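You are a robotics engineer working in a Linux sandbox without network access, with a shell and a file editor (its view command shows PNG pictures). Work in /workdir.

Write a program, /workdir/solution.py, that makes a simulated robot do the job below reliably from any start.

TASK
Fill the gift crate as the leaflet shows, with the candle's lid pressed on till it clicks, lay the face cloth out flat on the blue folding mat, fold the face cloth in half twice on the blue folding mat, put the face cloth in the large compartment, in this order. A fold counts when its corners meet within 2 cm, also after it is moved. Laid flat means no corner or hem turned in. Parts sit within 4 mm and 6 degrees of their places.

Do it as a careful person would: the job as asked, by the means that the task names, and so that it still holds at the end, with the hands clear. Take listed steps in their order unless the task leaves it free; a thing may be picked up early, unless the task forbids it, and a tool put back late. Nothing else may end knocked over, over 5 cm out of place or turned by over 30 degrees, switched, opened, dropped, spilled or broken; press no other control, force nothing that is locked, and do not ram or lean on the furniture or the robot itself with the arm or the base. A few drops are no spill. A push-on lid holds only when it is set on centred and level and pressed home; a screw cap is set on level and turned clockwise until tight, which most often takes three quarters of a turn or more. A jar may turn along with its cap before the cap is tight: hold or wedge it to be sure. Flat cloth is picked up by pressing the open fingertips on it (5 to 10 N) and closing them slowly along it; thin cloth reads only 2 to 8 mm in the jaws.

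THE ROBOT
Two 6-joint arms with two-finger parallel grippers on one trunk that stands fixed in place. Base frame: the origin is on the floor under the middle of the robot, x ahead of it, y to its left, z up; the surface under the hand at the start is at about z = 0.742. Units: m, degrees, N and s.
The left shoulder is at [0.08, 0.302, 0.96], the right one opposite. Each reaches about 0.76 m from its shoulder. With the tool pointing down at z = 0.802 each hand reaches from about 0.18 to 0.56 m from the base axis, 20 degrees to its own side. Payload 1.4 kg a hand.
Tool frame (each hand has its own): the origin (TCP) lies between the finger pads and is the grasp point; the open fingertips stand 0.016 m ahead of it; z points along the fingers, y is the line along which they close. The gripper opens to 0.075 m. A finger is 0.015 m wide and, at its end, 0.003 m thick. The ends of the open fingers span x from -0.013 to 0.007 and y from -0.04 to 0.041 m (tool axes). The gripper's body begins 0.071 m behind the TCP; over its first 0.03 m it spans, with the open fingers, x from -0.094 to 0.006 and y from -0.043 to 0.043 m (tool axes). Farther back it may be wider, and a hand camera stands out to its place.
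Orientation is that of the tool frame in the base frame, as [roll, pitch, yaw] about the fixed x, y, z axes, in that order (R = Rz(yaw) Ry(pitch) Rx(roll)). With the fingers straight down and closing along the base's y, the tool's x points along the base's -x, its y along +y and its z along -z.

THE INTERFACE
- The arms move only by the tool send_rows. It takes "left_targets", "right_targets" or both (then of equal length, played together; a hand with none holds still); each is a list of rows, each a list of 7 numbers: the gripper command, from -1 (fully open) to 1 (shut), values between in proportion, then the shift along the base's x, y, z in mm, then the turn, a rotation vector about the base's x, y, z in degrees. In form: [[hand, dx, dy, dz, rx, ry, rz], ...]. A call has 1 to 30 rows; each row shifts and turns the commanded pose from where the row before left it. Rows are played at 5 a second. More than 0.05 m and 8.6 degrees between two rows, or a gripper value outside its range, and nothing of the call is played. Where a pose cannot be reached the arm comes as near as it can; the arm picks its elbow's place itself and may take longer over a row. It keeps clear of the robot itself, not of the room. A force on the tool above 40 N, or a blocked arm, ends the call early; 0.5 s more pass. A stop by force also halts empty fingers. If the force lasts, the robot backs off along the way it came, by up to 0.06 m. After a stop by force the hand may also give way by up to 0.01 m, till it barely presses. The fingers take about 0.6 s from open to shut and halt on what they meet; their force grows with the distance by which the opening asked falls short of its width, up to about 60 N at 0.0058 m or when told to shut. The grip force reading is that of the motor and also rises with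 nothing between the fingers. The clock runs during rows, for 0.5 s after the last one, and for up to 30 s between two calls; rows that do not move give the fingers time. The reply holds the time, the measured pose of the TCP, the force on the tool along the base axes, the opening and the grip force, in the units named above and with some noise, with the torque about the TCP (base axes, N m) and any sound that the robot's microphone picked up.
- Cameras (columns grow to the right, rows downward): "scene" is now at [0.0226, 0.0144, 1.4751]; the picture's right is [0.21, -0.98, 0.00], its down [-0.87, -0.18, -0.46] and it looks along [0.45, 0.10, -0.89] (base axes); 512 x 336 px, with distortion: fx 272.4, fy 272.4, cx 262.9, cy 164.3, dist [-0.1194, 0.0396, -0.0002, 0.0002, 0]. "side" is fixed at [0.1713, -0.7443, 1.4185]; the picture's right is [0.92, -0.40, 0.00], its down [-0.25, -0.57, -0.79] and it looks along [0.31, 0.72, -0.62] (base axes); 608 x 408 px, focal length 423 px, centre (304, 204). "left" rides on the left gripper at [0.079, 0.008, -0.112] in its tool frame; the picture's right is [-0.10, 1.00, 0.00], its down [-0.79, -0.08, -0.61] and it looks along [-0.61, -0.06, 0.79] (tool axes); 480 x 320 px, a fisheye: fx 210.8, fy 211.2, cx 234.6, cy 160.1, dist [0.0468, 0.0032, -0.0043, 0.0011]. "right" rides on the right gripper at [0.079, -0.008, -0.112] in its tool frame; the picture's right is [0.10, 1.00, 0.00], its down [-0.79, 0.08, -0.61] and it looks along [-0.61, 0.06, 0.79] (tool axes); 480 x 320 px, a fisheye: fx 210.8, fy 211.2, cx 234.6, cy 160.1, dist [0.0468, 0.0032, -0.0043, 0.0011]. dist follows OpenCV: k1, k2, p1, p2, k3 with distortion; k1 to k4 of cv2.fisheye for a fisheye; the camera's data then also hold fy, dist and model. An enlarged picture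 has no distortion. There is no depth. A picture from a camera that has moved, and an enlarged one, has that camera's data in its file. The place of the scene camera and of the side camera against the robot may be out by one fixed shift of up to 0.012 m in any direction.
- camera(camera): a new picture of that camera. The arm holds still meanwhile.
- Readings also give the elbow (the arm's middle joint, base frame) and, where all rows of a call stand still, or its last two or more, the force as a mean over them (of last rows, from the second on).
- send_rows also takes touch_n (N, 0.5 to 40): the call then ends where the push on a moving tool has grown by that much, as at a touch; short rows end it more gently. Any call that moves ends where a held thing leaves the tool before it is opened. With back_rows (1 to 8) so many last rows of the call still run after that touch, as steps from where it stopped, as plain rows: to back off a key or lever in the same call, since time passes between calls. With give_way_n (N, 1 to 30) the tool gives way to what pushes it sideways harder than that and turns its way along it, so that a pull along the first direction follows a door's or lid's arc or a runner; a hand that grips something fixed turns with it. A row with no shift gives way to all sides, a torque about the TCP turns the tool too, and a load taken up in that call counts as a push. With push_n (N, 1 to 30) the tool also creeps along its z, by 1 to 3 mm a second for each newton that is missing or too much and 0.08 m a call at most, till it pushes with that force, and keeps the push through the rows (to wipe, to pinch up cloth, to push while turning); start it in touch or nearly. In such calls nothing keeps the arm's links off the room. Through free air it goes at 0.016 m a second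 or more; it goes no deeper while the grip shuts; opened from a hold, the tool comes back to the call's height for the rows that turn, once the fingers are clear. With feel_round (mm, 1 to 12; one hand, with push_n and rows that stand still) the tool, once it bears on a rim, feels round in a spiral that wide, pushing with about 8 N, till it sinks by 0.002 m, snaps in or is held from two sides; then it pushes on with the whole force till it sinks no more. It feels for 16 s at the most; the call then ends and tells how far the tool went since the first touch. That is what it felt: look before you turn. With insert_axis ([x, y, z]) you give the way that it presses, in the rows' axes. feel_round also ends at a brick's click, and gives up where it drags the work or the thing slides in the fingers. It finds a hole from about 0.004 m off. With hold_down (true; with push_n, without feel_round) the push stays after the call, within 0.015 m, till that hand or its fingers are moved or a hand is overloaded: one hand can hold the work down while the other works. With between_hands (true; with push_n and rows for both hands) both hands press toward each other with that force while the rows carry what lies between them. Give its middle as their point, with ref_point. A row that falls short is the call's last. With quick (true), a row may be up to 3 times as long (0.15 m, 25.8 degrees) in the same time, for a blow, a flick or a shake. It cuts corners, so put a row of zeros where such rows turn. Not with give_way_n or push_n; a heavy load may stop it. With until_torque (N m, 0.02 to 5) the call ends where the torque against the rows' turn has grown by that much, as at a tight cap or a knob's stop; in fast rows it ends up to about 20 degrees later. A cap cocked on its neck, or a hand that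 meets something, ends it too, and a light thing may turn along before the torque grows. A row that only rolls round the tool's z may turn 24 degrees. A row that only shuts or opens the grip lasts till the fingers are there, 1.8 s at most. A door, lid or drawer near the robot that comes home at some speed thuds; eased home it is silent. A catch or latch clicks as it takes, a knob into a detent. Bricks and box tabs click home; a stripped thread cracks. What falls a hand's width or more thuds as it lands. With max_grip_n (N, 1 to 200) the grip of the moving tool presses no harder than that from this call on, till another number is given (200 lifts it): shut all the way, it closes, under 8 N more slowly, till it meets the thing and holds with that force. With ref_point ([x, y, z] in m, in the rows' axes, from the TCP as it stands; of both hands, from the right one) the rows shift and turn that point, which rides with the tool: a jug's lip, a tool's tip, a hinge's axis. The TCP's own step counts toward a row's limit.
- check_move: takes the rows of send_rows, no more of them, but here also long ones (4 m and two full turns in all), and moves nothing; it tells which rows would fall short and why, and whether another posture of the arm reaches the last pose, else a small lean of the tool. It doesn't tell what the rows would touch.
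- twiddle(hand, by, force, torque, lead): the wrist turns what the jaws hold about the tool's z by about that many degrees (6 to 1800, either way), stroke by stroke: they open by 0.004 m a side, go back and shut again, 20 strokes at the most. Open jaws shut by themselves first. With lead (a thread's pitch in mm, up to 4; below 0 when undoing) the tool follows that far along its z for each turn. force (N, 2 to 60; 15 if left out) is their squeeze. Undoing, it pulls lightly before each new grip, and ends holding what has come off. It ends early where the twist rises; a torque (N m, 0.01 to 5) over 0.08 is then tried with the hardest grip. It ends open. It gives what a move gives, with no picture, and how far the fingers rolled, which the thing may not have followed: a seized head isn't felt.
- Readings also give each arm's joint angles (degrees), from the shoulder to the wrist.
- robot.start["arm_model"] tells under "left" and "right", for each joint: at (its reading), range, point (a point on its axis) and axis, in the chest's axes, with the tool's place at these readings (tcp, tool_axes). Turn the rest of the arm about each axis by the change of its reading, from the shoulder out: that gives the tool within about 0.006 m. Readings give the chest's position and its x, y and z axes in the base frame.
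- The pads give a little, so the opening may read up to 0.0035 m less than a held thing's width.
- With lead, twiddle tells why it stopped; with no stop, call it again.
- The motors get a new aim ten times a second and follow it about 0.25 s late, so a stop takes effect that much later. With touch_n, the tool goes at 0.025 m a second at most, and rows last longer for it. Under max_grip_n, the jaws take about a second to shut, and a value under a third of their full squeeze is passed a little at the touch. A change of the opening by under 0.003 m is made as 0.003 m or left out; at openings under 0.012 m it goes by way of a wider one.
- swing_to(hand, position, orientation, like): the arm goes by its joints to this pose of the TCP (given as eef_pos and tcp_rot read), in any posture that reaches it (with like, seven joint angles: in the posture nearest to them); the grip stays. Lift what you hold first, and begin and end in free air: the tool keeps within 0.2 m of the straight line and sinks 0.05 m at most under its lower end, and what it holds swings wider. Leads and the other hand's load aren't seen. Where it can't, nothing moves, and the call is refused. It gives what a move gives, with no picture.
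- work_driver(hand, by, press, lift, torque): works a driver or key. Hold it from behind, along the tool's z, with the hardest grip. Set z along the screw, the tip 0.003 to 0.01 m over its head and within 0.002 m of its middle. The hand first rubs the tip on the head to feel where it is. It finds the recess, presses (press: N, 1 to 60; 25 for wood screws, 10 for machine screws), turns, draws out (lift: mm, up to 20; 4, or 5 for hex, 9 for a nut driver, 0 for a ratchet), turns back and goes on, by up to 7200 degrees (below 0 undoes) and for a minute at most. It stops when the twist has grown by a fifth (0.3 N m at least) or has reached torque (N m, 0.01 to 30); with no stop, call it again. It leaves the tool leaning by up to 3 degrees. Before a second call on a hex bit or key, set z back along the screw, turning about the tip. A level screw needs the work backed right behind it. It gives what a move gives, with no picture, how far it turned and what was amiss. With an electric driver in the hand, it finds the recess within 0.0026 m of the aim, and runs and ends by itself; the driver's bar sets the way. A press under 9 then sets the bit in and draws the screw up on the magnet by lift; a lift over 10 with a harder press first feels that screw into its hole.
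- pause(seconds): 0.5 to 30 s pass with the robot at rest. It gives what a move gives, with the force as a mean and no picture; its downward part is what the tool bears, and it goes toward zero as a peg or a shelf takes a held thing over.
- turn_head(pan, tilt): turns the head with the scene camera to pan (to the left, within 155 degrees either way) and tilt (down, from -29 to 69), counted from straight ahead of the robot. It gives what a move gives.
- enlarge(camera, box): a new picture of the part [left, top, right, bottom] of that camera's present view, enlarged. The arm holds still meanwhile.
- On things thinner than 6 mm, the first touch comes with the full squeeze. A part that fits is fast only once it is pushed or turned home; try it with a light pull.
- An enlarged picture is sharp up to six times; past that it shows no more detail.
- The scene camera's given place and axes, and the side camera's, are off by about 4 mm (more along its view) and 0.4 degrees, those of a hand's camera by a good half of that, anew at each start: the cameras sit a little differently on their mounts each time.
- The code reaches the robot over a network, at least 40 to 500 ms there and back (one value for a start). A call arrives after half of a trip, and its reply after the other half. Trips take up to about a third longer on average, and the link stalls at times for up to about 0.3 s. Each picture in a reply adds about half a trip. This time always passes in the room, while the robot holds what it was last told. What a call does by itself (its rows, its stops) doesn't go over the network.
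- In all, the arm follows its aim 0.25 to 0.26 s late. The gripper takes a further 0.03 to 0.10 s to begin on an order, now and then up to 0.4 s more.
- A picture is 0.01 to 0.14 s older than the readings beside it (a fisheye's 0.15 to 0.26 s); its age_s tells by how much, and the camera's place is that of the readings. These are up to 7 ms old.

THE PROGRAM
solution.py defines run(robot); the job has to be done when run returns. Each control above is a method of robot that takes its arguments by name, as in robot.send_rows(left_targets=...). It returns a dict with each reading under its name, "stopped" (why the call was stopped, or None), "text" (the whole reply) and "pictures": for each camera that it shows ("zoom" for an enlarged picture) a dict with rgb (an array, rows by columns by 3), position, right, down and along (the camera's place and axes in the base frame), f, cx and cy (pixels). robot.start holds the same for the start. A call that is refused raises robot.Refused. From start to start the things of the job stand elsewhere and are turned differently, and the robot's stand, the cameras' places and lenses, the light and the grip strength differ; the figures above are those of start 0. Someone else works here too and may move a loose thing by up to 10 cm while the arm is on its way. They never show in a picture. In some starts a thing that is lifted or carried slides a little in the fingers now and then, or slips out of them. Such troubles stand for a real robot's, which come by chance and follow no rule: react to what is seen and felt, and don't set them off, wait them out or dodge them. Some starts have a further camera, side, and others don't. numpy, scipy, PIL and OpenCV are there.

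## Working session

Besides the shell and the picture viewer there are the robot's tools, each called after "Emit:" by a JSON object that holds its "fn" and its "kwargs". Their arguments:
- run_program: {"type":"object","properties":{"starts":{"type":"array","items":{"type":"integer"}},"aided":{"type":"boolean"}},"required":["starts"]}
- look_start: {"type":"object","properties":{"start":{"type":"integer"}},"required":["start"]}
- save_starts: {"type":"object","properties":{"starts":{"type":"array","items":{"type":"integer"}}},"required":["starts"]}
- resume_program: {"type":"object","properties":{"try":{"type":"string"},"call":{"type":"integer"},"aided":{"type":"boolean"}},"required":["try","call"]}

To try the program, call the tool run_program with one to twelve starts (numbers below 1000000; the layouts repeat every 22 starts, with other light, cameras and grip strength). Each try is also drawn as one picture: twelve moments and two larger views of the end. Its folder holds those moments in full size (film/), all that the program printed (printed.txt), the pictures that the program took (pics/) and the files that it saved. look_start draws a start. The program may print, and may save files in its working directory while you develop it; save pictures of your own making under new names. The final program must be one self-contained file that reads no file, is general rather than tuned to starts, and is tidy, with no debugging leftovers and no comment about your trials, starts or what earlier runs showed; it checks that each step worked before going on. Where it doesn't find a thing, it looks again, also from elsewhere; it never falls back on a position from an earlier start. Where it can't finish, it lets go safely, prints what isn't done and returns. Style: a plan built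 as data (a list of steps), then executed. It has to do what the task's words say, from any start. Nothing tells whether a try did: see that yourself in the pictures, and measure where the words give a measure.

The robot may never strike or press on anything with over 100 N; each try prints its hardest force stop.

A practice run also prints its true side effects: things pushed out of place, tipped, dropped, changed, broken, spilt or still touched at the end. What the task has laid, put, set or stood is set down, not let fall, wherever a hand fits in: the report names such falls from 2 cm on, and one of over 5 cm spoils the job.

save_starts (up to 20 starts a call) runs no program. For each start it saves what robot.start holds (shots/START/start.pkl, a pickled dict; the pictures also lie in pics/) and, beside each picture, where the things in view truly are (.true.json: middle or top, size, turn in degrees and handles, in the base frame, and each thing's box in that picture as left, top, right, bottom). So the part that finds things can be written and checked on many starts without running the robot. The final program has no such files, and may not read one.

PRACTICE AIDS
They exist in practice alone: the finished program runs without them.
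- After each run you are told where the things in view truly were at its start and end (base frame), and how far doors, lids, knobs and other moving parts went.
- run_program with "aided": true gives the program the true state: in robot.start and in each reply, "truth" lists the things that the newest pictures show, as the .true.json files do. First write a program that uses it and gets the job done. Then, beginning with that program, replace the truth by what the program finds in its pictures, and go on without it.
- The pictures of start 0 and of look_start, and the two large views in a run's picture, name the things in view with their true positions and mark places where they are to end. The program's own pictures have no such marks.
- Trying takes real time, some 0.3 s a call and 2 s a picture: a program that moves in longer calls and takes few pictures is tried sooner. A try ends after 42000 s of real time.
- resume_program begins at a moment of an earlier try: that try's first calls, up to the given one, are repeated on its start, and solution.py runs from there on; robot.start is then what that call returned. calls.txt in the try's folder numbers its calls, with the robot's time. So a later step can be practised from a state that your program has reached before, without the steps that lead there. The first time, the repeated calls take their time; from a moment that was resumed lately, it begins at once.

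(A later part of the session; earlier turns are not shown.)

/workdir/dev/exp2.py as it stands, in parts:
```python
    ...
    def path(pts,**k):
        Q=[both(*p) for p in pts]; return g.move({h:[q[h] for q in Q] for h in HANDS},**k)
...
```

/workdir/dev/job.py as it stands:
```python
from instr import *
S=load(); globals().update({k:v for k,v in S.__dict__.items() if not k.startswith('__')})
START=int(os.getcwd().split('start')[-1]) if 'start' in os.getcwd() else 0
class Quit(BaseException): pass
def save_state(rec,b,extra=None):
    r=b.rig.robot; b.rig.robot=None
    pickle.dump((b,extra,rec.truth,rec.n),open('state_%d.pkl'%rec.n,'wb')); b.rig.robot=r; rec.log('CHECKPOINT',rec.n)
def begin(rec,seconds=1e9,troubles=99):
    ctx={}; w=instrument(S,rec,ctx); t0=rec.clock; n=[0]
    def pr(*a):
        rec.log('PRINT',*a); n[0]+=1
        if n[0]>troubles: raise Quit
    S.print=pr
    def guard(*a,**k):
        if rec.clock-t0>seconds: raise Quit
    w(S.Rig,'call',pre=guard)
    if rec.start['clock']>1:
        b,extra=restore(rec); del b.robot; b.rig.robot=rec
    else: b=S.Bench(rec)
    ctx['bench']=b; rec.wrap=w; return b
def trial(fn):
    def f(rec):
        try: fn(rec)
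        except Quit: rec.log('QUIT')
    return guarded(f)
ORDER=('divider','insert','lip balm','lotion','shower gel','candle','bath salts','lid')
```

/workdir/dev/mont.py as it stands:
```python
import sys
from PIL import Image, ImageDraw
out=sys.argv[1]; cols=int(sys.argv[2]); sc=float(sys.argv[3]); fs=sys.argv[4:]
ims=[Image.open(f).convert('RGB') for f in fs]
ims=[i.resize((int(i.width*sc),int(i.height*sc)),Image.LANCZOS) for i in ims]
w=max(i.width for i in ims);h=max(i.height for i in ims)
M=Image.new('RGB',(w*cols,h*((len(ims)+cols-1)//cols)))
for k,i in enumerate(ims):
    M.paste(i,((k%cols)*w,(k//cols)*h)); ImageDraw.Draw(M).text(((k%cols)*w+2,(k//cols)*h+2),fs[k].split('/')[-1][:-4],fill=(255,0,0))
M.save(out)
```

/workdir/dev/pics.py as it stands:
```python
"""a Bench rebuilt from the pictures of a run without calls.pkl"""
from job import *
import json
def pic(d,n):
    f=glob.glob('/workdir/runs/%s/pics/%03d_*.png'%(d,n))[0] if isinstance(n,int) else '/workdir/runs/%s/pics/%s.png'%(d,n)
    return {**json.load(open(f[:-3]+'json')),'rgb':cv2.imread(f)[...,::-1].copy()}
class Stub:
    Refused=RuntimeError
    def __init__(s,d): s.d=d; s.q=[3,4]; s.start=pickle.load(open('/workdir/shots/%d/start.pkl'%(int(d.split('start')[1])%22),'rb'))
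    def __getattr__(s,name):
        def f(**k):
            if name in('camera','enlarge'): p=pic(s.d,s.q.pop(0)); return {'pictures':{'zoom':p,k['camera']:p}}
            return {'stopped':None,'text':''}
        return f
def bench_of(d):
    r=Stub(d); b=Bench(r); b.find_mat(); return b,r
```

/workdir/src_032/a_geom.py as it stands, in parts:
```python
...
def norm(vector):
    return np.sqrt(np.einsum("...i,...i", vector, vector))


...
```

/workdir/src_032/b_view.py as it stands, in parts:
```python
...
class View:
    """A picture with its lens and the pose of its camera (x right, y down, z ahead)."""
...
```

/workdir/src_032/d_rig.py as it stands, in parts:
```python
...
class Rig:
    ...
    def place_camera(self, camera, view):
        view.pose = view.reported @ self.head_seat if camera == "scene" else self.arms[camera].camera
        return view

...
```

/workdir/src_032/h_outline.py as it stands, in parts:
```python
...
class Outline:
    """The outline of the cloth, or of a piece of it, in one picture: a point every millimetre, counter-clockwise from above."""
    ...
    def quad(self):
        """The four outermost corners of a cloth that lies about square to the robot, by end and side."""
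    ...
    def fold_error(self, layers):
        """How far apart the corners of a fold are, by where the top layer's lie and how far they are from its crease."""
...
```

Emit:
{"fn": "run_program", "kwargs": {"starts": [396,397,401,403,404,406,408,411,412,413,414,417], "aided": true}}

```text
start 396: the program ran to its end; ended at 270 s after 139 calls; force stops 0; side effects: none; picture: runs/033_start396/film.png
truly, at the start (base frame, m): crate divider middle [0.47, -0.42, 0.771], turned -6.0 degrees; cork insert middle [0.565, -0.241, 0.753], turned -93.0 degrees; shower gel bottle middle [0.505, 0.464, 0.781], turned 76.0 degrees; lotion bottle middle [0.594, 0.139, 0.781], turned 96.0 degrees; lip balm stick middle [0.532, 0.416, 0.774], turned -127.0 degrees; bath salts jar middle [0.447, 0.369, 0.771], turned -123.0 degrees; travel candle middle [0.525, 0.34, 0.762], turned -117.0 degrees; candle lid middle [0.573, 0.076, 0.746], turned -23.0 degrees; face cloth middle [0.268, 0.43, 0.761], its own corners [[0.309, 0.496, 0.746], [0.219, 0.451, 0.743], [0.213, 0.299, 0.743], [0.375, 0.462, 0.745]], 34% lying open; blue folding mat top [0.38, 0.065, 0.742], turned -90.0 degrees; large compartment top [0.345, -0.23, 0.745], turned -90.0 degrees; gift crate middle [0.38, -0.23, 0.763], turned -90.0 degrees
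truly, at the end (base frame, m): crate divider middle [0.47, -0.42, 0.771], turned -6.0 degrees; cork insert middle [0.565, -0.241, 0.753], turned -93.0 degrees; shower gel bottle middle [0.505, 0.464, 0.781], turned 76.0 degrees; lotion bottle middle [0.594, 0.139, 0.781], turned 96.0 degrees; lip balm stick middle [0.532, 0.416, 0.774], turned -127.0 degrees; bath salts jar middle [0.447, 0.369, 0.771], turned -123.0 degrees; travel candle middle [0.525, 0.34, 0.762], turned -117.0 degrees; candle lid middle [0.599, 0.076, 0.746], turned -25.0 degrees; face cloth middle [0.384, 0.142, 0.757], its own corners [[0.364, 0.232, 0.745], [0.358, 0.221, 0.745], [0.357, 0.217, 0.767], [0.36, 0.224, 0.756]], 27% lying open; blue folding mat top [0.38, 0.065, 0.742], turned -90.0 degrees; large compartment top [0.345, -0.23, 0.745], turned -90.0 degrees; divider holder middle [0.47, -0.42, 0.748], turned -6.0 degrees; gift crate middle [0.38, -0.23, 0.763], turned -90.0 degrees

start 397: the program ran to its end; ended at 176 s after 106 calls; force stops 0; side effects: none; picture: runs/033_start397/film.png
truly, at the start (base frame, m): crate divider middle [0.518, -0.563, 0.771], turned -19.0 degrees; cork insert middle [0.735, -0.475, 0.753], turned -21.0 degrees; shower gel bottle middle [0.674, 0.194, 0.781], turned 164.0 degrees; lotion bottle middle [0.609, 0.199, 0.781], turned 159.0 degrees; lip balm stick middle [0.59, 0.278, 0.774], turned 96.0 degrees; bath salts jar middle [0.764, 0.165, 0.771], turned 20.0 degrees; travel candle middle [0.686, -0.052, 0.762], turned -70.0 degrees; candle lid middle [0.553, 0.367, 0.746], turned -74.0 degrees; face cloth middle [0.386, 0.28, 0.762], its own corners [[0.428, 0.344, 0.748], [0.336, 0.302, 0.743], [0.338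, 0.146, 0.743], [0.487, 0.314, 0.745]], 33% lying open; blue folding mat top [0.48, -0.085, 0.742], turned -90.0 degrees; large compartment top [0.445, -0.38, 0.745], turned -90.0 degrees; gift crate middle [0.48, -0.38, 0.763], turned -90.0 degrees
truly, at the end (base frame, m): crate divider middle [0.518, -0.563, 0.771], turned -19.0 degrees; cork insert middle [0.735, -0.475, 0.753], turned -21.0 degrees; shower gel bottle middle [0.674, 0.194, 0.781], turned 164.0 degrees; lotion bottle middle [0.609, 0.199, 0.781], turned 159.0 degrees; lip balm stick middle [0.59, 0.278, 0.774], turned 96.0 degrees; bath salts jar middle [0.764, 0.165, 0.771], turned 20.0 degrees; travel candle middle [0.686, -0.052, 0.762], turned -70.0 degrees; candle lid middle [0.553, 0.367, 0.746], turned -74.0 degrees; face cloth middle [0.382, -0.009, 0.757], its own corners [[0.32, 0.045, 0.76], [0.351, 0.057, 0.778], [0.344, 0.067, 0.766], [0.331, 0.063, 0.758]], 27% lying open; blue folding mat top [0.48, -0.085, 0.742], turned -90.0 degrees; large compartment top [0.445, -0.38, 0.745], turned -90.0 degrees; gift crate middle [0.48, -0.38, 0.763], turned -90.0 degrees; divider holder middle [0.518, -0.563, 0.748], turned -19.0 degrees; yellow ribbon spool middle [0.386, 0.845, 0.77], turned -90.0 degrees; purple ribbon spool middle [0.438, 0.845, 0.77], turned -90.0 degrees

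start 401: the program ran to its end; ended at 213 s after 117 calls; force stops 0; side effects: none; picture: runs/033_start401/film.png
truly, at the start (base frame, m): crate divider middle [0.431, -0.557, 0.771], turned 18.0 degrees; cork insert middle [0.651, -0.485, 0.753], turned 31.0 degrees; shower gel bottle middle [0.52, 0.181, 0.781], turned -59.0 degrees; lotion bottle middle [0.526, 0.246, 0.781], turned 22.0 degrees; lip balm stick middle [0.532, 0.124, 0.774], turned 76.0 degrees; bath salts jar middle [0.586, 0.14, 0.771], turned -144.0 degrees; travel candle middle [0.46, 0.131, 0.762], turned -120.0 degrees; candle lid middle [0.451, 0.233, 0.746], turned -2.0 degrees; face cloth middle [0.263, 0.195, 0.761], its own corners [[0.291, 0.268, 0.747], [0.21, 0.211, 0.743], [0.222, 0.062, 0.745], [0.36, 0.241, 0.745]], 33% lying open; blue folding mat top [0.38, -0.085, 0.742], turned -90.0 degrees; large compartment top [0.345, -0.38, 0.745], turned -90.0 degrees; gift crate middle [0.38, -0.38, 0.763], turned -90.0 degrees; leaflet middle [0.732, -0.106, 0.873], turned -89.0 degrees; divider holder middle [0.431, -0.557, 0.748], turned 18.0 degrees; yellow ribbon spool middle [0.286, 0.845, 0.77], turned -90.0 degrees
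truly, at the end (base frame, m): crate divider middle [0.431, -0.557, 0.771], turned 18.0 degrees; cork insert middle [0.651, -0.485, 0.753], turned 31.0 degrees; shower gel bottle middle [0.52, 0.181, 0.781], turned -59.0 degrees; lotion bottle middle [0.526, 0.246, 0.781], turned 22.0 degrees; lip balm stick middle [0.532, 0.124, 0.774], turned 76.0 degrees; bath salts jar middle [0.586, 0.14, 0.771], turned -144.0 degrees; travel candle middle [0.46, 0.131, 0.762], turned -120.0 degrees; candle lid middle [0.451, 0.233, 0.746], turned -2.0 degrees; face cloth middle [0.383, -0.015, 0.759], its own corners [[0.319, 0.05, 0.745], [0.354, -0.141, 0.746], [0.335, 0.032, 0.785], [0.315, 0.056, 0.769]], 30% lying open; blue folding mat top [0.38, -0.085, 0.742], turned -90.0 degrees; large compartment top [0.345, -0.38, 0.745], turned -90.0 degrees; gift crate middle [0.38, -0.38, 0.763], turned -90.0 degrees; divider holder middle [0.431, -0.557, 0.748], turned 18.0 degrees; purple ribbon spool middle [0.338, 0.845, 0.77], turned -90.0 degrees; spool holder middle [0.39, 0.845, 0.747], turned 0.0 degrees

start 403: the program ran to its end; ended at 154 s after 88 calls; force stops 0; side effects: none; picture: runs/033_start403/film.png
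truly, at the start (base frame, m): crate divider middle [0.467, -0.516, 0.771], turned 16.0 degrees; cork insert middle [0.721, -0.439, 0.753], turned -53.0 degrees; shower gel bottle middle [0.657, 0.296, 0.781], turned 41.0 degrees; lotion bottle middle [0.585, 0.409, 0.781], turned 53.0 degrees; lip balm stick middle [0.567, 0.256, 0.774], turned -76.0 degrees; bath salts jar middle [0.603, 0.209, 0.771], turned 86.0 degrees; travel candle middle [0.696, 0.026, 0.762], turned -3.0 degrees; candle lid middle [0.526, 0.198, 0.746], turned 0.0 degrees; face cloth middle [0.367, 0.273, 0.762], its own corners [[0.399, 0.346, 0.743], [0.318, 0.29, 0.743], [0.327, 0.138, 0.743], [0.47, 0.311, 0.744]], 33% lying open; blue folding mat top [0.48, -0.035, 0.742], turned -90.0 degrees; large compartment top [0.445, -0.33, 0.745], turned -90.0 degrees; gift crate middle [0.48, -0.33, 0.763], turned -90.0 degrees
truly, at the end (base frame, m): crate divider middle [0.467, -0.516, 0.771], turned 16.0 degrees; cork insert middle [0.721, -0.439, 0.753], turned -53.0 degrees; shower gel bottle middle [0.657, 0.296, 0.781], turned 41.0 degrees; lotion bottle middle [0.585, 0.409, 0.781], turned 53.0 degrees; lip balm stick middle [0.567, 0.256, 0.774], turned -76.0 degrees; bath salts jar middle [0.603, 0.209, 0.771], turned 86.0 degrees; travel candle middle [0.696, 0.026, 0.762], turned -3.0 degrees; candle lid middle [0.526, 0.198, 0.746], turned 0.0 degrees; face cloth middle [0.406, 0.03, 0.757], its own corners [[0.377, 0.098, 0.755], [0.376, 0.105, 0.778], [0.383, 0.114, 0.766], [0.381, 0.107, 0.757]], 25% lying open; blue folding mat top [0.48, -0.035, 0.742], turned -90.0 degrees; large compartment top [0.445, -0.33, 0.745], turned -90.0 degrees; divider holder middle [0.467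, -0.516, 0.748], turned 16.0 degrees; gift crate middle [0.48, -0.33, 0.763], turned -90.0 degrees; yellow ribbon spool middle [0.386, 0.895, 0.77], turned -90.0 degrees

start 404: the program ran to its end; ended at 197 s after 99 calls; force stops 0; side effects: none; picture: runs/033_start404/film.png
truly, at the start (base frame, m): crate divider middle [0.357, -0.397, 0.771], turned -17.0 degrees; cork insert middle [0.623, -0.045, 0.754], turned -89.0 degrees; shower gel bottle middle [0.52, 0.392, 0.781], turned -69.0 degrees; lotion bottle middle [0.432, 0.498, 0.781], turned -128.0 degrees; lip balm stick middle [0.631, 0.284, 0.774], turned -153.0 degrees; bath salts jar middle [0.499, 0.302, 0.771], turned 121.0 degrees; travel candle middle [0.334, 0.51, 0.762], turned 164.0 degrees; candle lid middle [0.569, 0.304, 0.746], turned -107.0 degrees; face cloth middle [0.335, 0.345, 0.761], its own corners [[0.353, 0.419, 0.745], [0.28, 0.351, 0.743], [0.327, 0.204, 0.745], [0.426, 0.41, 0.744]], 34% lying open; blue folding mat top [0.43, 0.065, 0.742], turned -90.0 degrees; large compartment top [0.395, -0.23, 0.745], turned -90.0 degrees; gift crate middle [0.43, -0.23, 0.763], turned -90.0 degrees; divider holder middle [0.357, -0.397, 0.748], turned -17.0 degrees
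truly, at the end (base frame, m): crate divider middle [0.357, -0.397, 0.771], turned -17.0 degrees; cork insert middle [0.623, -0.045, 0.754], turned -89.0 degrees; shower gel bottle middle [0.52, 0.392, 0.781], turned -69.0 degrees; lotion bottle middle [0.432, 0.498, 0.781], turned -128.0 degrees; lip balm stick middle [0.631, 0.284, 0.774], turned -153.0 degrees; bath salts jar middle [0.499, 0.302, 0.771], turned 121.0 degrees; travel candle middle [0.334, 0.51, 0.762], turned 164.0 degrees; candle lid middle [0.569, 0.304, 0.746], turned -107.0 degrees; face cloth middle [0.342, 0.161, 0.757], its own corners [[0.289, 0.226, 0.745], [0.29, 0.226, 0.773], [0.298, 0.228, 0.758], [0.299, 0.229, 0.749]], 25% lying open; blue folding mat top [0.43, 0.065, 0.742], turned -90.0 degrees; large compartment top [0.395, -0.23, 0.745], turned -90.0 degrees; divider holder middle [0.357, -0.397, 0.748], turned -17.0 degrees; gift crate middle [0.43, -0.23, 0.763], turned -90.0 degrees

start 406: the program ran to its end; ended at 281 s after 124 calls; force stops 0; side effects: none; picture: runs/033_start406/film.png
truly, at the start (base frame, m): crate divider middle [0.47, -0.513, 0.771], turned -11.0 degrees; cork insert middle [0.757, -0.342, 0.753], turned -124.0 degrees; shower gel bottle middle [0.688, 0.084, 0.781], turned -81.0 degrees; lotion bottle middle [0.603, 0.291, 0.781], turned 101.0 degrees; lip balm stick middle [0.694, -0.013, 0.774], turned 128.0 degrees; bath salts jar middle [0.577, 0.389, 0.771], turned 108.0 degrees; travel candle middle [0.544, 0.177, 0.762], turned -53.0 degrees; candle lid middle [0.662, 0.281, 0.746], turned 7.0 degrees; face cloth middle [0.364, 0.276, 0.763], its own corners [[0.399, 0.346, 0.743], [0.321, 0.289, 0.743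], [0.329, 0.142, 0.743], [0.469, 0.309, 0.745]], 32% lying open; blue folding mat top [0.48, -0.035, 0.742], turned -90.0 degrees; large compartment top [0.445, -0.33, 0.745], turned -90.0 degrees; gift crate middle [0.48, -0.33, 0.763], turned -90.0 degrees
truly, at the end (base frame, m): crate divider middle [0.47, -0.513, 0.771], turned -11.0 degrees; cork insert middle [0.757, -0.342, 0.753], turned -124.0 degrees; shower gel bottle middle [0.688, 0.084, 0.781], turned -81.0 degrees; lotion bottle middle [0.603, 0.291, 0.781], turned 101.0 degrees; lip balm stick middle [0.694, -0.013, 0.774], turned 128.0 degrees; bath salts jar middle [0.577, 0.389, 0.771], turned 108.0 degrees; travel candle middle [0.544, 0.177, 0.762], turned -53.0 degrees; candle lid middle [0.662, 0.281, 0.746], turned 7.0 degrees; face cloth middle [0.411, 0.016, 0.754], its own corners [[0.344, -0.017, 0.745], [0.342, 0.111, 0.751], [0.347, 0.122, 0.745], [0.369, 0.045, 0.745]], 34% lying open; blue folding mat top [0.48, -0.035, 0.742], turned -90.0 degrees; large compartment top [0.445, -0.33, 0.745], turned -90.0 degrees; divider holder middle [0.47, -0.513, 0.748], turned -11.0 degrees; gift crate middle [0.48, -0.33, 0.763], turned -90.0 degrees

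start 408: the program ran to its end; ended at 214 s after 111 calls; force stops 0; side effects: none; picture: runs/033_start408/film.png
truly, at the start (base frame, m): crate divider middle [0.447, -0.521, 0.771], turned -8.0 degrees; cork insert middle [0.686, -0.339, 0.753], turned 105.0 degrees; shower gel bottle middle [0.441, 0.378, 0.781], turned -121.0 degrees; lotion bottle middle [0.64, 0.155, 0.781], turned -164.0 degrees; lip balm stick middle [0.505, 0.224, 0.774], turned 20.0 degrees; bath salts jar middle [0.554, 0.254, 0.771], turned -170.0 degrees; travel candle middle [0.624, 0.378, 0.762], turned -57.0 degrees; candle lid middle [0.585, 0.179, 0.746], turned -90.0 degrees; face cloth middle [0.379, 0.256, 0.761], its own corners [[0.405, 0.329, 0.745], [0.327, 0.268, 0.743], [0.358, 0.115, 0.745], [0.478, 0.307, 0.745]], 33% lying open; blue folding mat top [0.43, -0.035, 0.742], turned -90.0 degrees; large compartment top [0.395, -0.33, 0.745], turned -90.0 degrees; gift crate middle [0.43, -0.33, 0.763], turned -90.0 degrees
truly, at the end (base frame, m): crate divider middle [0.447, -0.521, 0.771], turned -8.0 degrees; cork insert middle [0.686, -0.339, 0.753], turned 105.0 degrees; shower gel bottle middle [0.441, 0.378, 0.781], turned -121.0 degrees; lotion bottle middle [0.64, 0.155, 0.781], turned -164.0 degrees; lip balm stick middle [0.505, 0.224, 0.774], turned 20.0 degrees; bath salts jar middle [0.554, 0.254, 0.771], turned -170.0 degrees; travel candle middle [0.624, 0.378, 0.762], turned -57.0 degrees; candle lid middle [0.585, 0.179, 0.746], turned -90.0 degrees; face cloth middle [0.343, 0.055, 0.757], its own corners [[0.291, 0.114, 0.745], [0.284, 0.108, 0.767], [0.291, 0.12, 0.76], [0.29, 0.121, 0.748]], 25% lying open;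 blue folding mat top [0.43, -0.035, 0.742], turned -90.0 degrees; large compartment top [0.395, -0.33, 0.745], turned -90.0 degrees; divider holder middle [0.447, -0.521, 0.748], turned -8.0 degrees; gift crate middle [0.43, -0.33, 0.763], turned -90.0 degrees; yellow ribbon spool middle [0.336, 0.895, 0.77], turned -90.0 degrees

start 411: the program ran to its end; ended at 185 s after 100 calls; force stops 0; side effects: none; picture: runs/033_start411/film.png
truly, at the start (base frame, m): crate divider middle [0.37, -0.395, 0.771], turned 25.0 degrees; cork insert middle [0.616, -0.265, 0.753], turned -85.0 degrees; shower gel bottle middle [0.654, 0.181, 0.781], turned 132.0 degrees; lotion bottle middle [0.712, 0.244, 0.781], turned 22.0 degrees; lip balm stick middle [0.694, 0.373, 0.774], turned -142.0 degrees; bath salts jar middle [0.471, 0.449, 0.771], turned -6.0 degrees; travel candle middle [0.496, 0.292, 0.762], turned 90.0 degrees; candle lid middle [0.591, 0.34, 0.746], turned -40.0 degrees; face cloth middle [0.313, 0.328, 0.762], its own corners [[0.33, 0.402, 0.743], [0.26, 0.329, 0.743], [0.316, 0.188, 0.745], [0.394, 0.396, 0.746]], 33% lying open; blue folding mat top [0.43, 0.065, 0.742], turned -90.0 degrees; large compartment top [0.395, -0.23, 0.745], turned -90.0 degrees; gift crate middle [0.43, -0.23, 0.763], turned -90.0 degrees; divider holder middle [0.37, -0.395, 0.748], turned 25.0 degrees
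truly, at the end (base frame, m): crate divider middle [0.37, -0.395, 0.771], turned 25.0 degrees; cork insert middle [0.616, -0.265, 0.753], turned -85.0 degrees; shower gel bottle middle [0.654, 0.181, 0.781], turned 132.0 degrees; lotion bottle middle [0.712, 0.244, 0.781], turned 22.0 degrees; lip balm stick middle [0.694, 0.373, 0.774], turned -142.0 degrees; bath salts jar middle [0.471, 0.449, 0.771], turned -6.0 degrees; travel candle middle [0.496, 0.292, 0.762], turned 90.0 degrees; candle lid middle [0.591, 0.34, 0.746], turned -40.0 degrees; face cloth middle [0.355, 0.143, 0.756], its own corners [[0.284, 0.199, 0.745], [0.289, 0.181, 0.768], [0.294, 0.197, 0.765], [0.292, 0.205, 0.749]], 27% lying open; blue folding mat top [0.43, 0.065, 0.742], turned -90.0 degrees; large compartment top [0.395, -0.23, 0.745], turned -90.0 degrees; divider holder middle [0.37, -0.395, 0.748], turned 25.0 degrees; gift crate middle [0.43, -0.23, 0.763], turned -90.0 degrees

start 412: the program ran to its end; ended at 169 s after 101 calls; force stops 0; side effects: none; picture: runs/033_start412/film.png
truly, at the start (base frame, m): crate divider middle [0.441, -0.536, 0.771], turned 16.0 degrees; cork insert middle [0.72, -0.48, 0.753], turned 91.0 degrees; shower gel bottle middle [0.628, 0.219, 0.781], turned 54.0 degrees; lotion bottle middle [0.685, 0.044, 0.781], turned 51.0 degrees; lip balm stick middle [0.568, 0.139, 0.774], turned 83.0 degrees; bath salts jar middle [0.55, 0.219, 0.771], turned 166.0 degrees; travel candle middle [0.668, 0.104, 0.762], turned -144.0 degrees; candle lid middle [0.722, 0.223, 0.746], turned 1.0 degrees; face cloth middle [0.352, 0.164, 0.761], its own corners [[0.389, 0.231, 0.747], [0.3, 0.182, 0.743], [0.311, 0.024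, 0.744], [0.451, 0.208, 0.744]], 33% lying open; blue folding mat top [0.48, -0.085, 0.742], turned -90.0 degrees; large compartment top [0.445, -0.38, 0.745], turned -90.0 degrees; gift crate middle [0.48, -0.38, 0.763], turned -90.0 degrees; divider holder middle [0.441, -0.536, 0.748], turned 16.0 degrees
truly, at the end (base frame, m): crate divider middle [0.441, -0.536, 0.771], turned 16.0 degrees; cork insert middle [0.72, -0.48, 0.753], turned 91.0 degrees; shower gel bottle middle [0.628, 0.219, 0.781], turned 54.0 degrees; lotion bottle middle [0.685, 0.044, 0.781], turned 51.0 degrees; lip balm stick middle [0.568, 0.139, 0.774], turned 83.0 degrees; bath salts jar middle [0.55, 0.219, 0.771], turned 166.0 degrees; travel candle middle [0.668, 0.104, 0.762], turned -144.0 degrees; candle lid middle [0.722, 0.223, 0.746], turned 1.0 degrees; face cloth middle [0.376, -0.008, 0.757], its own corners [[0.312, 0.049, 0.765], [0.335, 0.051, 0.788], [0.332, 0.054, 0.783], [0.322, 0.059, 0.775]], 27% lying open; blue folding mat top [0.48, -0.085, 0.742], turned -90.0 degrees; large compartment top [0.445, -0.38, 0.745], turned -90.0 degrees; divider holder middle [0.441, -0.536, 0.748], turned 16.0 degrees; gift crate middle [0.48, -0.38, 0.763], turned -90.0 degrees; yellow ribbon spool middle [0.386, 0.845, 0.77], turned -90.0 degrees

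start 413: the program ran to its end; ended at 483 s after 243 calls; force stops 0; side effects: none; picture: runs/033_start413/film.png
truly, at the start (base frame, m): crate divider middle [0.352, -0.366, 0.771], turned -34.0 degrees; cork insert middle [0.623, -0.171, 0.753], turned -92.0 degrees; shower gel bottle middle [0.673, 0.47, 0.781], turned 6.0 degrees; lotion bottle middle [0.625, 0.446, 0.781], turned 174.0 degrees; lip balm stick middle [0.634, 0.047, 0.774], turned -66.0 degrees; bath salts jar middle [0.495, 0.51, 0.771], turned -9.0 degrees; travel candle middle [0.492, 0.364, 0.762], turned -140.0 degrees; candle lid middle [0.612, 0.351, 0.746], turned 76.0 degrees; face cloth middle [0.325, 0.433, 0.762], its own corners [[0.366, 0.499, 0.748], [0.275, 0.455, 0.743], [0.275, 0.3, 0.743], [0.417, 0.466, 0.746]], 33% lying open; blue folding mat top [0.43, 0.115, 0.742], turned -90.0 degrees; large compartment top [0.395, -0.18, 0.745], turned -90.0 degrees; divider holder middle [0.352, -0.366, 0.748], turned -34.0 degrees; gift crate middle [0.43, -0.18, 0.763], turned -90.0 degrees
truly, at the end (base frame, m): crate divider middle [0.352, -0.366, 0.771], turned -34.0 degrees; cork insert middle [0.623, -0.171, 0.753], turned -92.0 degrees; shower gel bottle middle [0.673, 0.47, 0.781], turned 6.0 degrees; lotion bottle middle [0.625, 0.446, 0.781], turned 174.0 degrees; lip balm stick middle [0.634, 0.047, 0.774], turned -66.0 degrees; bath salts jar middle [0.495, 0.51, 0.771], turned -9.0 degrees; travel candle middle [0.492, 0.364, 0.762], turned -140.0 degrees; candle lid middle [0.612, 0.351, 0.746], turned 76.0 degrees; face cloth middle [0.384, 0.168, 0.751], its own corners [[0.308, -0.002, 0.756], [0.516, 0.157, 0.752], [0.332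, 0.324, 0.769], [0.31, 0.17, 0.758]], 50% lying open; blue folding mat top [0.43, 0.115, 0.742], turned -90.0 degrees; leaflet middle [0.823, 0.08, 0.873], turned -83.0 degrees; gift crate middle [0.43, -0.18, 0.763], turned -90.0 degrees

start 414: the program ran to its end; ended at 151 s after 87 calls; force stops 0; side effects: none; picture: runs/033_start414/film.png
truly, at the start (base frame, m): crate divider middle [0.381, -0.426, 0.771], turned 18.0 degrees; cork insert middle [0.617, -0.228, 0.753], turned -86.0 degrees; shower gel bottle middle [0.676, 0.306, 0.781], turned 138.0 degrees; lotion bottle middle [0.706, 0.385, 0.781], turned 106.0 degrees; lip balm stick middle [0.473, 0.322, 0.774], turned -75.0 degrees; bath salts jar middle [0.518, 0.416, 0.771], turned 121.0 degrees; travel candle middle [0.625, 0.124, 0.762], turned 118.0 degrees; candle lid middle [0.608, 0.432, 0.746], turned -34.0 degrees; face cloth middle [0.32, 0.368, 0.762], its own corners [[0.359, 0.428, 0.743], [0.27, 0.386, 0.743], [0.28, 0.232, 0.745], [0.42, 0.409, 0.744]], 33% lying open; blue folding mat top [0.43, 0.065, 0.742], turned -90.0 degrees; large compartment top [0.395, -0.23, 0.745], turned -90.0 degrees; gift crate middle [0.43, -0.23, 0.763], turned -90.0 degrees; divider holder middle [0.381, -0.426, 0.748], turned 18.0 degrees
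truly, at the end (base frame, m): crate divider middle [0.381, -0.426, 0.771], turned 18.0 degrees; cork insert middle [0.617, -0.228, 0.753], turned -86.0 degrees; shower gel bottle middle [0.676, 0.306, 0.781], turned 138.0 degrees; lotion bottle middle [0.706, 0.385, 0.781], turned 106.0 degrees; lip balm stick middle [0.473, 0.322, 0.774], turned -75.0 degrees; bath salts jar middle [0.518, 0.416, 0.771], turned 121.0 degrees; travel candle middle [0.625, 0.124, 0.762], turned 118.0 degrees; candle lid middle [0.608, 0.432, 0.746], turned -34.0 degrees; face cloth middle [0.373, 0.127, 0.756], its own corners [[0.335, 0.203, 0.753], [0.338, 0.199, 0.776], [0.353, 0.206, 0.77], [0.339, 0.197, 0.766]], 27% lying open; blue folding mat top [0.43, 0.065, 0.742], turned -90.0 degrees; large compartment top [0.395, -0.23, 0.745], turned -90.0 degrees; divider holder middle [0.381, -0.426, 0.748], turned 18.0 degrees; gift crate middle [0.43, -0.23, 0.763], turned -90.0 degrees

start 417: the program ran to its end; ended at 352 s after 158 calls; force stops 0; side effects: none; picture: runs/033_start417/film.png
truly, at the start (base frame, m): crate divider middle [0.474, -0.491, 0.771], turned -22.0 degrees; cork insert middle [0.755, -0.397, 0.753], turned -78.0 degrees; shower gel bottle middle [0.549, 0.341, 0.781], turned 152.0 degrees; lotion bottle middle [0.511, 0.183, 0.781], turned 102.0 degrees; lip balm stick middle [0.535, 0.277, 0.774], turned 120.0 degrees; bath salts jar middle [0.662, -0.02, 0.772], turned 156.0 degrees; travel candle middle [0.612, 0.417, 0.762], turned -137.0 degrees; candle lid middle [0.625, 0.207, 0.746], turned -61.0 degrees; face cloth middle [0.368, 0.223, 0.762], its own corners [[0.378, 0.301, 0.748], [0.313, 0.224, 0.743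], [0.368, 0.081, 0.745], [0.445, 0.296, 0.744]], 33% lying open; blue folding mat top [0.48, -0.035, 0.742], turned -90.0 degrees; large compartment top [0.445, -0.33, 0.745], turned -90.0 degrees; gift crate middle [0.48, -0.33, 0.763], turned -90.0 degrees
truly, at the end (base frame, m): crate divider middle [0.474, -0.491, 0.771], turned -22.0 degrees; cork insert middle [0.755, -0.397, 0.753], turned -78.0 degrees; shower gel bottle middle [0.549, 0.341, 0.781], turned 152.0 degrees; lotion bottle middle [0.511, 0.183, 0.781], turned 102.0 degrees; lip balm stick middle [0.535, 0.277, 0.774], turned 120.0 degrees; bath salts jar middle [0.662, -0.02, 0.772], turned 156.0 degrees; travel candle middle [0.612, 0.417, 0.762], turned -137.0 degrees; candle lid middle [0.625, 0.207, 0.746], turned -61.0 degrees; face cloth middle [0.399, 0.049, 0.758], its own corners [[0.342, 0.095, 0.745], [0.356, 0.117, 0.762], [0.359, 0.112, 0.761], [0.379, 0.104, 0.75]], 26% lying open; blue folding mat top [0.48, -0.035, 0.742], turned -90.0 degrees; large compartment top [0.445, -0.33, 0.745], turned -90.0 degrees; divider holder middle [0.474, -0.491, 0.748], turned -22.0 degrees; gift crate middle [0.48, -0.33, 0.763], turned -90.0 degrees; yellow ribbon spool middle [0.386, 0.895, 0.77], turned -90.0 degrees
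```

```bash
cd /workdir; cat > dev/var.py <<'E'
"""corner offsets from the bottom corner after each step: D C B"""
import re,glob,sys,numpy as np
def nums(s): return [float(x) for x in re.findall(r'-?\d+\.?\d*',s)]
for d in sorted(glob.glob('/workdir/runs/%s_start*'%sys.argv[1])):
    tag='';order=None;out=[]
    for l in open(d+'/log.txt'):
        l=re.sub(r'^\[\d+ \d+s\] *','',l).strip()
        if l.startswith(('SPREAD','FOLD','STOW','VARIANT')): tag=l[0]+''.join(l.split()[1:2]) if l!='STOW' else 'ST'
        if l.startswith('PRINT'): out.append('!'+l[6:60].replace('face cloth','').replace('Could not','')[:32])
        if l.startswith('fold_error'): out.append('e%.0f'%nums(l)[0])
        if l.startswith('CLOTH look'):
            c=np.reshape(nums(l.split('top')[0]),(4,3)); op=nums(l)[-1]
            if op>.9: order=[np.argmax(c[:,:2]@u) for u in((-1,1),(1,1),(1,-1),(-1,-1))]
            if tag=='S' or order is None: out.append('%s%.2f'%(tag,op)); continue
            c=c[order].astype(int); f=lambda v:'(%d,%d)'%tuple(v[:2])
            out.append('| '+tag+' '+(f(c[1]-c[0])+f(c[2]-c[3]) if op>.42 else ''.join(f(x-c[0]) for x in c[1:])+'z%d/%d'%(c[0,2],c[3,2])))
    print(d[-3:],' '.join(out))
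E
python3 dev/var.py 033
```

```text
396 S0.34 S0.54 S0.81 S1.00 | F1 (1,6)(-7,13) e12 | F2 (1,6)(-1,6)(5,-2)z3/22 e9 | V0 (6,1)(7,-2)(9,-8)z3/33 e19 | V1 (6,11)(2,3)(-1,-4)z3/25 e22
397 S0.33 S0.99 | F1 (-1,-1)(-10,8) e4 | F2 (-1,-1)(-7,-4)(2,-12)z3/23 e10 | V1 (5,7)(1,8)(12,-4)z21/44 e16 | V2 (11,18)(24,22)(31,12)z18/36 e29
401 S0.33 S0.99 | F1 (3,4)(-5,11) e10 | F2 (4,3)(-10,4)(-11,-9)z3/17 e9 | V5 (7,5)(13,-12)(7,-27)z7/24 e35 | V0 (11,12)(27,-10)(25,-30)z3/24 e43 | V1 (-4,6)(16,-18)(35,-191)z3/4 e79
403 S0.33 S0.99 | F1 (-5,6)(-11,12) e18 | F2 (-6,6)(0,12)(4,1)z3/28 e16 | V1 (4,9)(6,16)(-1,7)z13/36 e39
404 S0.34 S1.00 | F1 (2,1)(-7,10) e9 | F2 (3,3)(4,9)(11,7)z3/27 e14 | V2 (6,5)(2,6)(-3,4)z3/32 e11 | V3 (10,3)(9,2)(1,0)z3/31 e12
406 S0.32 S1.00 | F1 (-5,0)(-8,8) e12 | F2 (-5,0)(-6,7)(-3,-3)z3/21 e11 | V4 (19,14)(19,21)(17,13)z6/25 e14 | V3 (36,46)(33,53)(28,47)z4/22 e41 | V2 (38,46)(29,53)(27,47)z4/13 e42 | V1 (25,62)(3,139)(-2,128)z3/9 e104
408 S0.33 S1.00 | F1 (2,6)(-3,9) e9 | F2 (3,5)(-3,13)(-5,5)z3/23 e10 | V0 (0,9)(-2,10)(-7,0)z3/20 e7 | V1 (-1,7)(-3,7)(-9,-5)z3/23 e10 | V2 (-1,7)(0,6)(-7,-6)z3/25 e8
411 S0.33 S1.00 | F1 (-2,0)(-3,9) e9 | F2 (-1,1)(-1,-1)(0,-12)z3/26 e8 | V3 (-5,7)(-6,3)(-13,-9)z24/42 e14 | V2 (8,6)(10,-2)(5,-18)z3/26 e17
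412 S0.33 S1.00 | F1 (3,1)(-1,11) e10 | F2 (3,2)(1,-3)(5,-6)z3/23 e10 | V4 (3,7)(-1,0)(-2,-3)z20/41 e9 | V5 (10,10)(20,5)(23,2)z23/46 e30
413 S0.33 S0.57 !: stopped in row 11 (left hand): S0.33 S0.39 S0.43 S0.55 S0.54 S0.57 S0.57 S0.55 S0.54 S0.56 S0.56 S0.94 !: the jaws did not get the layer S0.96 S0.50
414 S0.33 S1.00 | F1 (3,-4)(1,8) e9 | F2 (5,-5)(7,3)(-1,-12)z3/22 e8 | V0 (4,-6)(18,3)(3,-4)z11/34 e30
417 S0.33 S1.00 | F1 (7,2)(-4,13) e13 | F2 (7,3)(-6,3)(-9,-5)z3/20 e5 | V3 (9,5)(-2,7)(-8,3)z30/44 e12 | V4 (25,-2)(23,4)(13,2)z3/32 e21 | V5 (41,11)(24,8)(18,10)z17/40 e22 | V0 (32,16)(16,15)(10,17)z10/29 e12 !: it is no longer where it was | V1 (32,16)(16,15)(10,17)z10/29 e11 | V2 (21,36)(5,40)(0,45)z8/33 e16 | V3 (37,9)(17,17)(14,22)z3/20 e15
```

```bash
cd /workdir
grep -E "by_|PERFORM|PRINT|CLOTH look" runs/033_start413/log.txt | sed -E 's/ [-0-9]+\/[-0-9]+\/[-0-9]+//g; s/top [0-9]+//' | cut -c1-130; python3 dev/show.py 6 0.42 033_413:$(grep "CLOTH look" runs/033_start413/log.txt | sed -E 's/^\[([0-9]+) .*/\1/' | paste -sd,)
```

```text
[26 27s]  CLOTH look [[-64, 384, 6], [-155, 340, 1], [-155, 185, 1], [-13, 351, 4]]  open 0.33
[26 27s]   by_two_corners len 257
[26 27s] PERFORM l 0.6 [-131, 213] > [-123, -1, 7]
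[40 54s]  CLOTH look [[-107, 348, 1], [-177, 254, 2], [-136, -10, 4], [-1, 214, 5]]  open 0.57
[40 54s]   by_two_corners len 357
[40 54s] PERFORM l 2.7 [-145, 231] > [99, 116, 12] | r 1.2 [-124, 26] > [103, -123, 12]
[49 80s] PRINT face cloth: stopped in row 11 (left hand): the held thing left the tool; the commanded pose is now the measured one
[57 89s]  CLOTH look [[-37, -31, 3], [-59, -132, 10], [127, -98, 35], [-140, -87, 23]]  open 0.33
[57 89s]   by_two_corners len 299
[57 89s]   by_one_corner Ridge len 299
[57 89s] PERFORM l 1.4 [-108, -113] > [-50, -148, 7]
[70 124s]  CLOTH look [[-53, -118, 3], [-2, 13, 3], [-63, 82, 20], [-62, -172, 11]]  open 0.39
[70 124s]   by_one_corner Nip len 299
[70 124s] PERFORM l 1.5 [-4, 72] > [-50, -148, 8]
[83 154s]  CLOTH look [[24, 130, 7], [26, -15, 3], [-127, -134, 18], [-97, 77, 23]]  open 0.43
[83 154s]   by_one_corner Nip len 324
[83 154s] PERFORM l 0.7 [25, 96] > [-50, -148, 7]
[96 182s]  CLOTH look [[-28, -164, 21], [36, 89, 9], [-160, 194, 6], [72, 64, 3]]  open 0.55
[96 182s]   by_diagonal len 386
[96 182s] PERFORM l 0.6 [-146, 161] > [-90, 207, 11] | r 1.6 [-40, -133] > [-90, -107, 11]
[113 216s]  CLOTH look [[-82, -152, 13], [79, 62, 10], [-95, 235, 9], [103, 43, 3]]  open 0.54
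[113 216s]   by_two_corners len 388
[113 216s] PERFORM l 0.5 [-90, 201] > [115, 115, 11] | r 1.8 [65, 49] > [116, -119, 11]
[130 253s]  CLOTH look [[-138, -159, 10], [123, -117, 14], [126, 126, 9], [132, -139, 3]]  open 0.57
[130 253s]   by_two_corners len 387
[130 253s] PERFORM l 0.6 [105, 100] > [115, 115, 11] | r 0.9 [104, -119] > [115, -123, 11]
[145 284s]  CLOTH look [[-132, -144, 7], [123, -113, 14], [137, 131, 8], [134, -135, 3]]  open 0.57
[145 284s]   by_diagonal len 384
[145 284s] PERFORM l 0.3 [114, 106] > [-90, 206, 11] | r 1.0 [-104, -117] > [-90, -106, 11]
[158 309s]  CLOTH look [[-95, -133, 6], [66, 73, 36], [-93, 248, 2], [62, 38, 3]]  open 0.55
[158 309s]   by_two_corners len 380
[158 309s] PERFORM l 1.0 [52, 70] > [-3, -99, 7]
[171 334s]  CLOTH look [[-225, -108, -33], [8, -121, 19], [84, 102, 5], [16, -147, 3]]  open 0.54
[171 334s]   by_two_corners len 381
[171 334s] PERFORM l 0.6 [52, 87] > [115, 115, 11] | r 0.6 [-2, -115] > [115, -123, 11]
[185 364s]  CLOTH look [[-132, -143, 5], [122, -116, 15], [142, 131, 5], [132, -138, 3]]  open 0.56
[185 364s]   by_diagonal len 387
[185 364s] PERFORM l 0.3 [120, 105] > [-90, 208, 11] | r 1.0 [-105, -116] > [-90, -108, 11]
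[198 389s]  CLOTH look [[-97, -129, 4], [72, 73, 15], [-97, 252, 1], [96, 62, 3]]  open 0.56
[198 389s]   by_two_corners len 379
[198 389s]   by_tip len 379
[198 389s] PERFORM l 0.7 [36, 75] > [115, 115, 11] | r 0.5 [-95, -92] > [115, -123, 11]
[212 419s]  CLOTH look [[138, -123, 21], [157, 133, 9], [-114, 158, 6], [-110, -115, 16]]  open 0.94
[212 419s]   by_two_corners len 381
[212 419s] PERFORM l 0.7 [132, 112] > [115, 115, 11] | r 0.6 [136, -87] > [115, -123, 11]
[221 438s] PRINT face cloth: the jaws did not get the layers that they should
[226 444s]  CLOTH look [[146, -122, 19], [165, 134, 8], [-102, 162, 6], [-111, -109, 16]]  open 0.96
[226 444s]   by_two_corners len 383
[226 444s]   by_diagonal len 383
[226 444s] PERFORM l 0.4 [-76, 135] > [-90, 205, 11] | r 0.9 [135, -93] > [-90, -105, 11]
[242 475s]  CLOTH look [[-122, -117, 14], [86, 42, 10], [-98, 209, 27], [-120, 55, 16]]  open 0.5
[242 475s]   by_two_corners len 338
[242 475s] PERFORM l 0.5 [-79, 186] > [115, 115, 11] | r 0.9 [54, 46] > [115, -123, 11]
16
```

View /workdir/view/a.png

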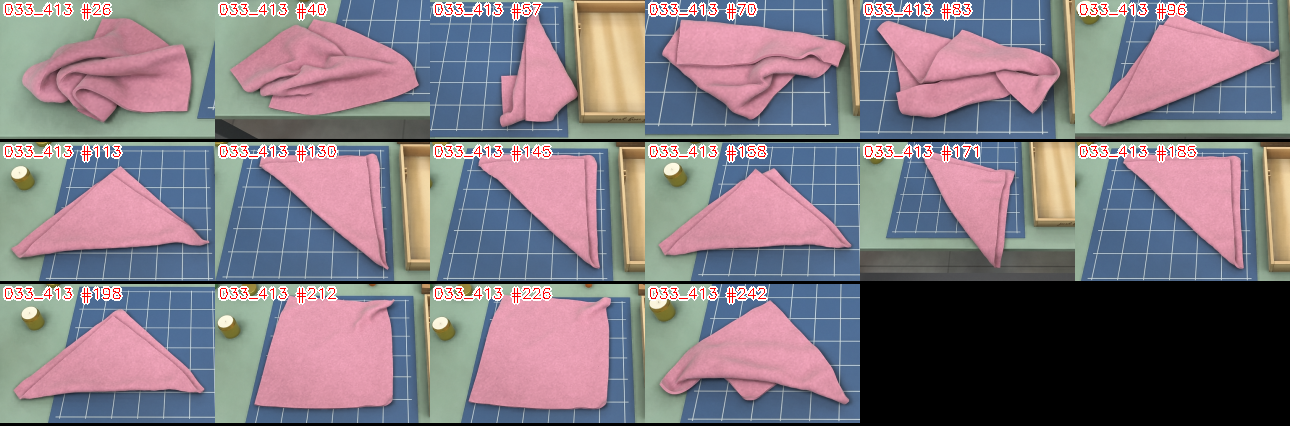

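```bash
cd /workdir; F=""; for s in 1016 1017 1021 1013 1018 1015; do F="$F $(ls runs/032_start$s/pics/*_zoom.png | tail -1)"; done; python3 dev/mont.py view/a.png 3 0.85 $F; cd dev; cat > t.py <<'E'
from pics import *
for s in (1012,1013,1015,1016,1017,1018,1021,1025,1031,1032):
    d='032_start%d'%s; b,r=bench_of(d); N=sorted(int(os.path.basename(f)[:3]) for f in glob.glob('/workdir/runs/%s/pics/*_scene.png'%d))[-3:]; out=[]
    for n,L in zip(N,(2,4,4)):
        v=b.rig.place_camera('scene',View(pic(d,n+1),b.rig.gains['scene'])); o=Outline(v,MAT_Z+L*.002); t=o.top().quad(); w=o.quad()
        out.append('%.0f'%(1000*o.fold_error(L))+str([(1000*(t['near',h].point-w['near',h].point)[:2]).round().astype(int).tolist() for h in HANDS[:4//L]])+' len %s'%[round(1000*norm(t[a].point-t[c].point)) for a,c in([(('near',h),('far',h)) for h in HANDS] if L==2 else [(('near','left'),('far','left')),(('near','left'),('near','right'))])])
    print(s,' | '.join(out))
E
python3 t.py
```

```text
1012 10[[0, -3], [-1, 9]] len [135, 135] | 9[[6, -10]] len [132, 123] | 12[[-1, -16]] len [129, 125]
1013 5[[1, 0], [5, 4]] len [136, 133] | 9[[4, -13]] len [131, 124] | 14[[4, -16]] len [137, 121]
1015 9[[5, 1], [3, 9]] len [130, 132] | 9[[7, -1]] len [134, 132] | 5[[0, -2]] len [138, 127]
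1016 10[[5, -1], [7, 7]] len [127, 130] | 5[[0, -9]] len [135, 125] | 11[[-2, -9]] len [144, 121]
1017 9[[3, -4], [-1, 8]] len [132, 135] | 10[[2, -12]] len [130, 128] | 13[[-8, -15]] len [139, 124]
1018 10[[7, 0], [-1, 3]] len [130, 139] | 8[[5, -11]] len [129, 126] | 14[[7, -9]] len [139, 121]
1021 11[[2, 1], [-3, 9]] len [129, 137] | 10[[-4, -13]] len [130, 126] | 21[[-9, -23]] len [137, 124]
1025 5[[3, 0], [7, 0]] len [135, 132] | 9[[4, -12]] len [128, 126] | 13[[3, -15]] len [131, 120]
1031 9[[6, 0], [4, 6]] len [127, 132] | 7[[-2, -11]] len [130, 127] | 8[[-3, -12]] len [138, 123]
1032 7[[4, 2], [2, 7]] len [130, 133] | 10[[8, -2]] len [136, 131] | 6[[1, -5]] len [137, 124]
```

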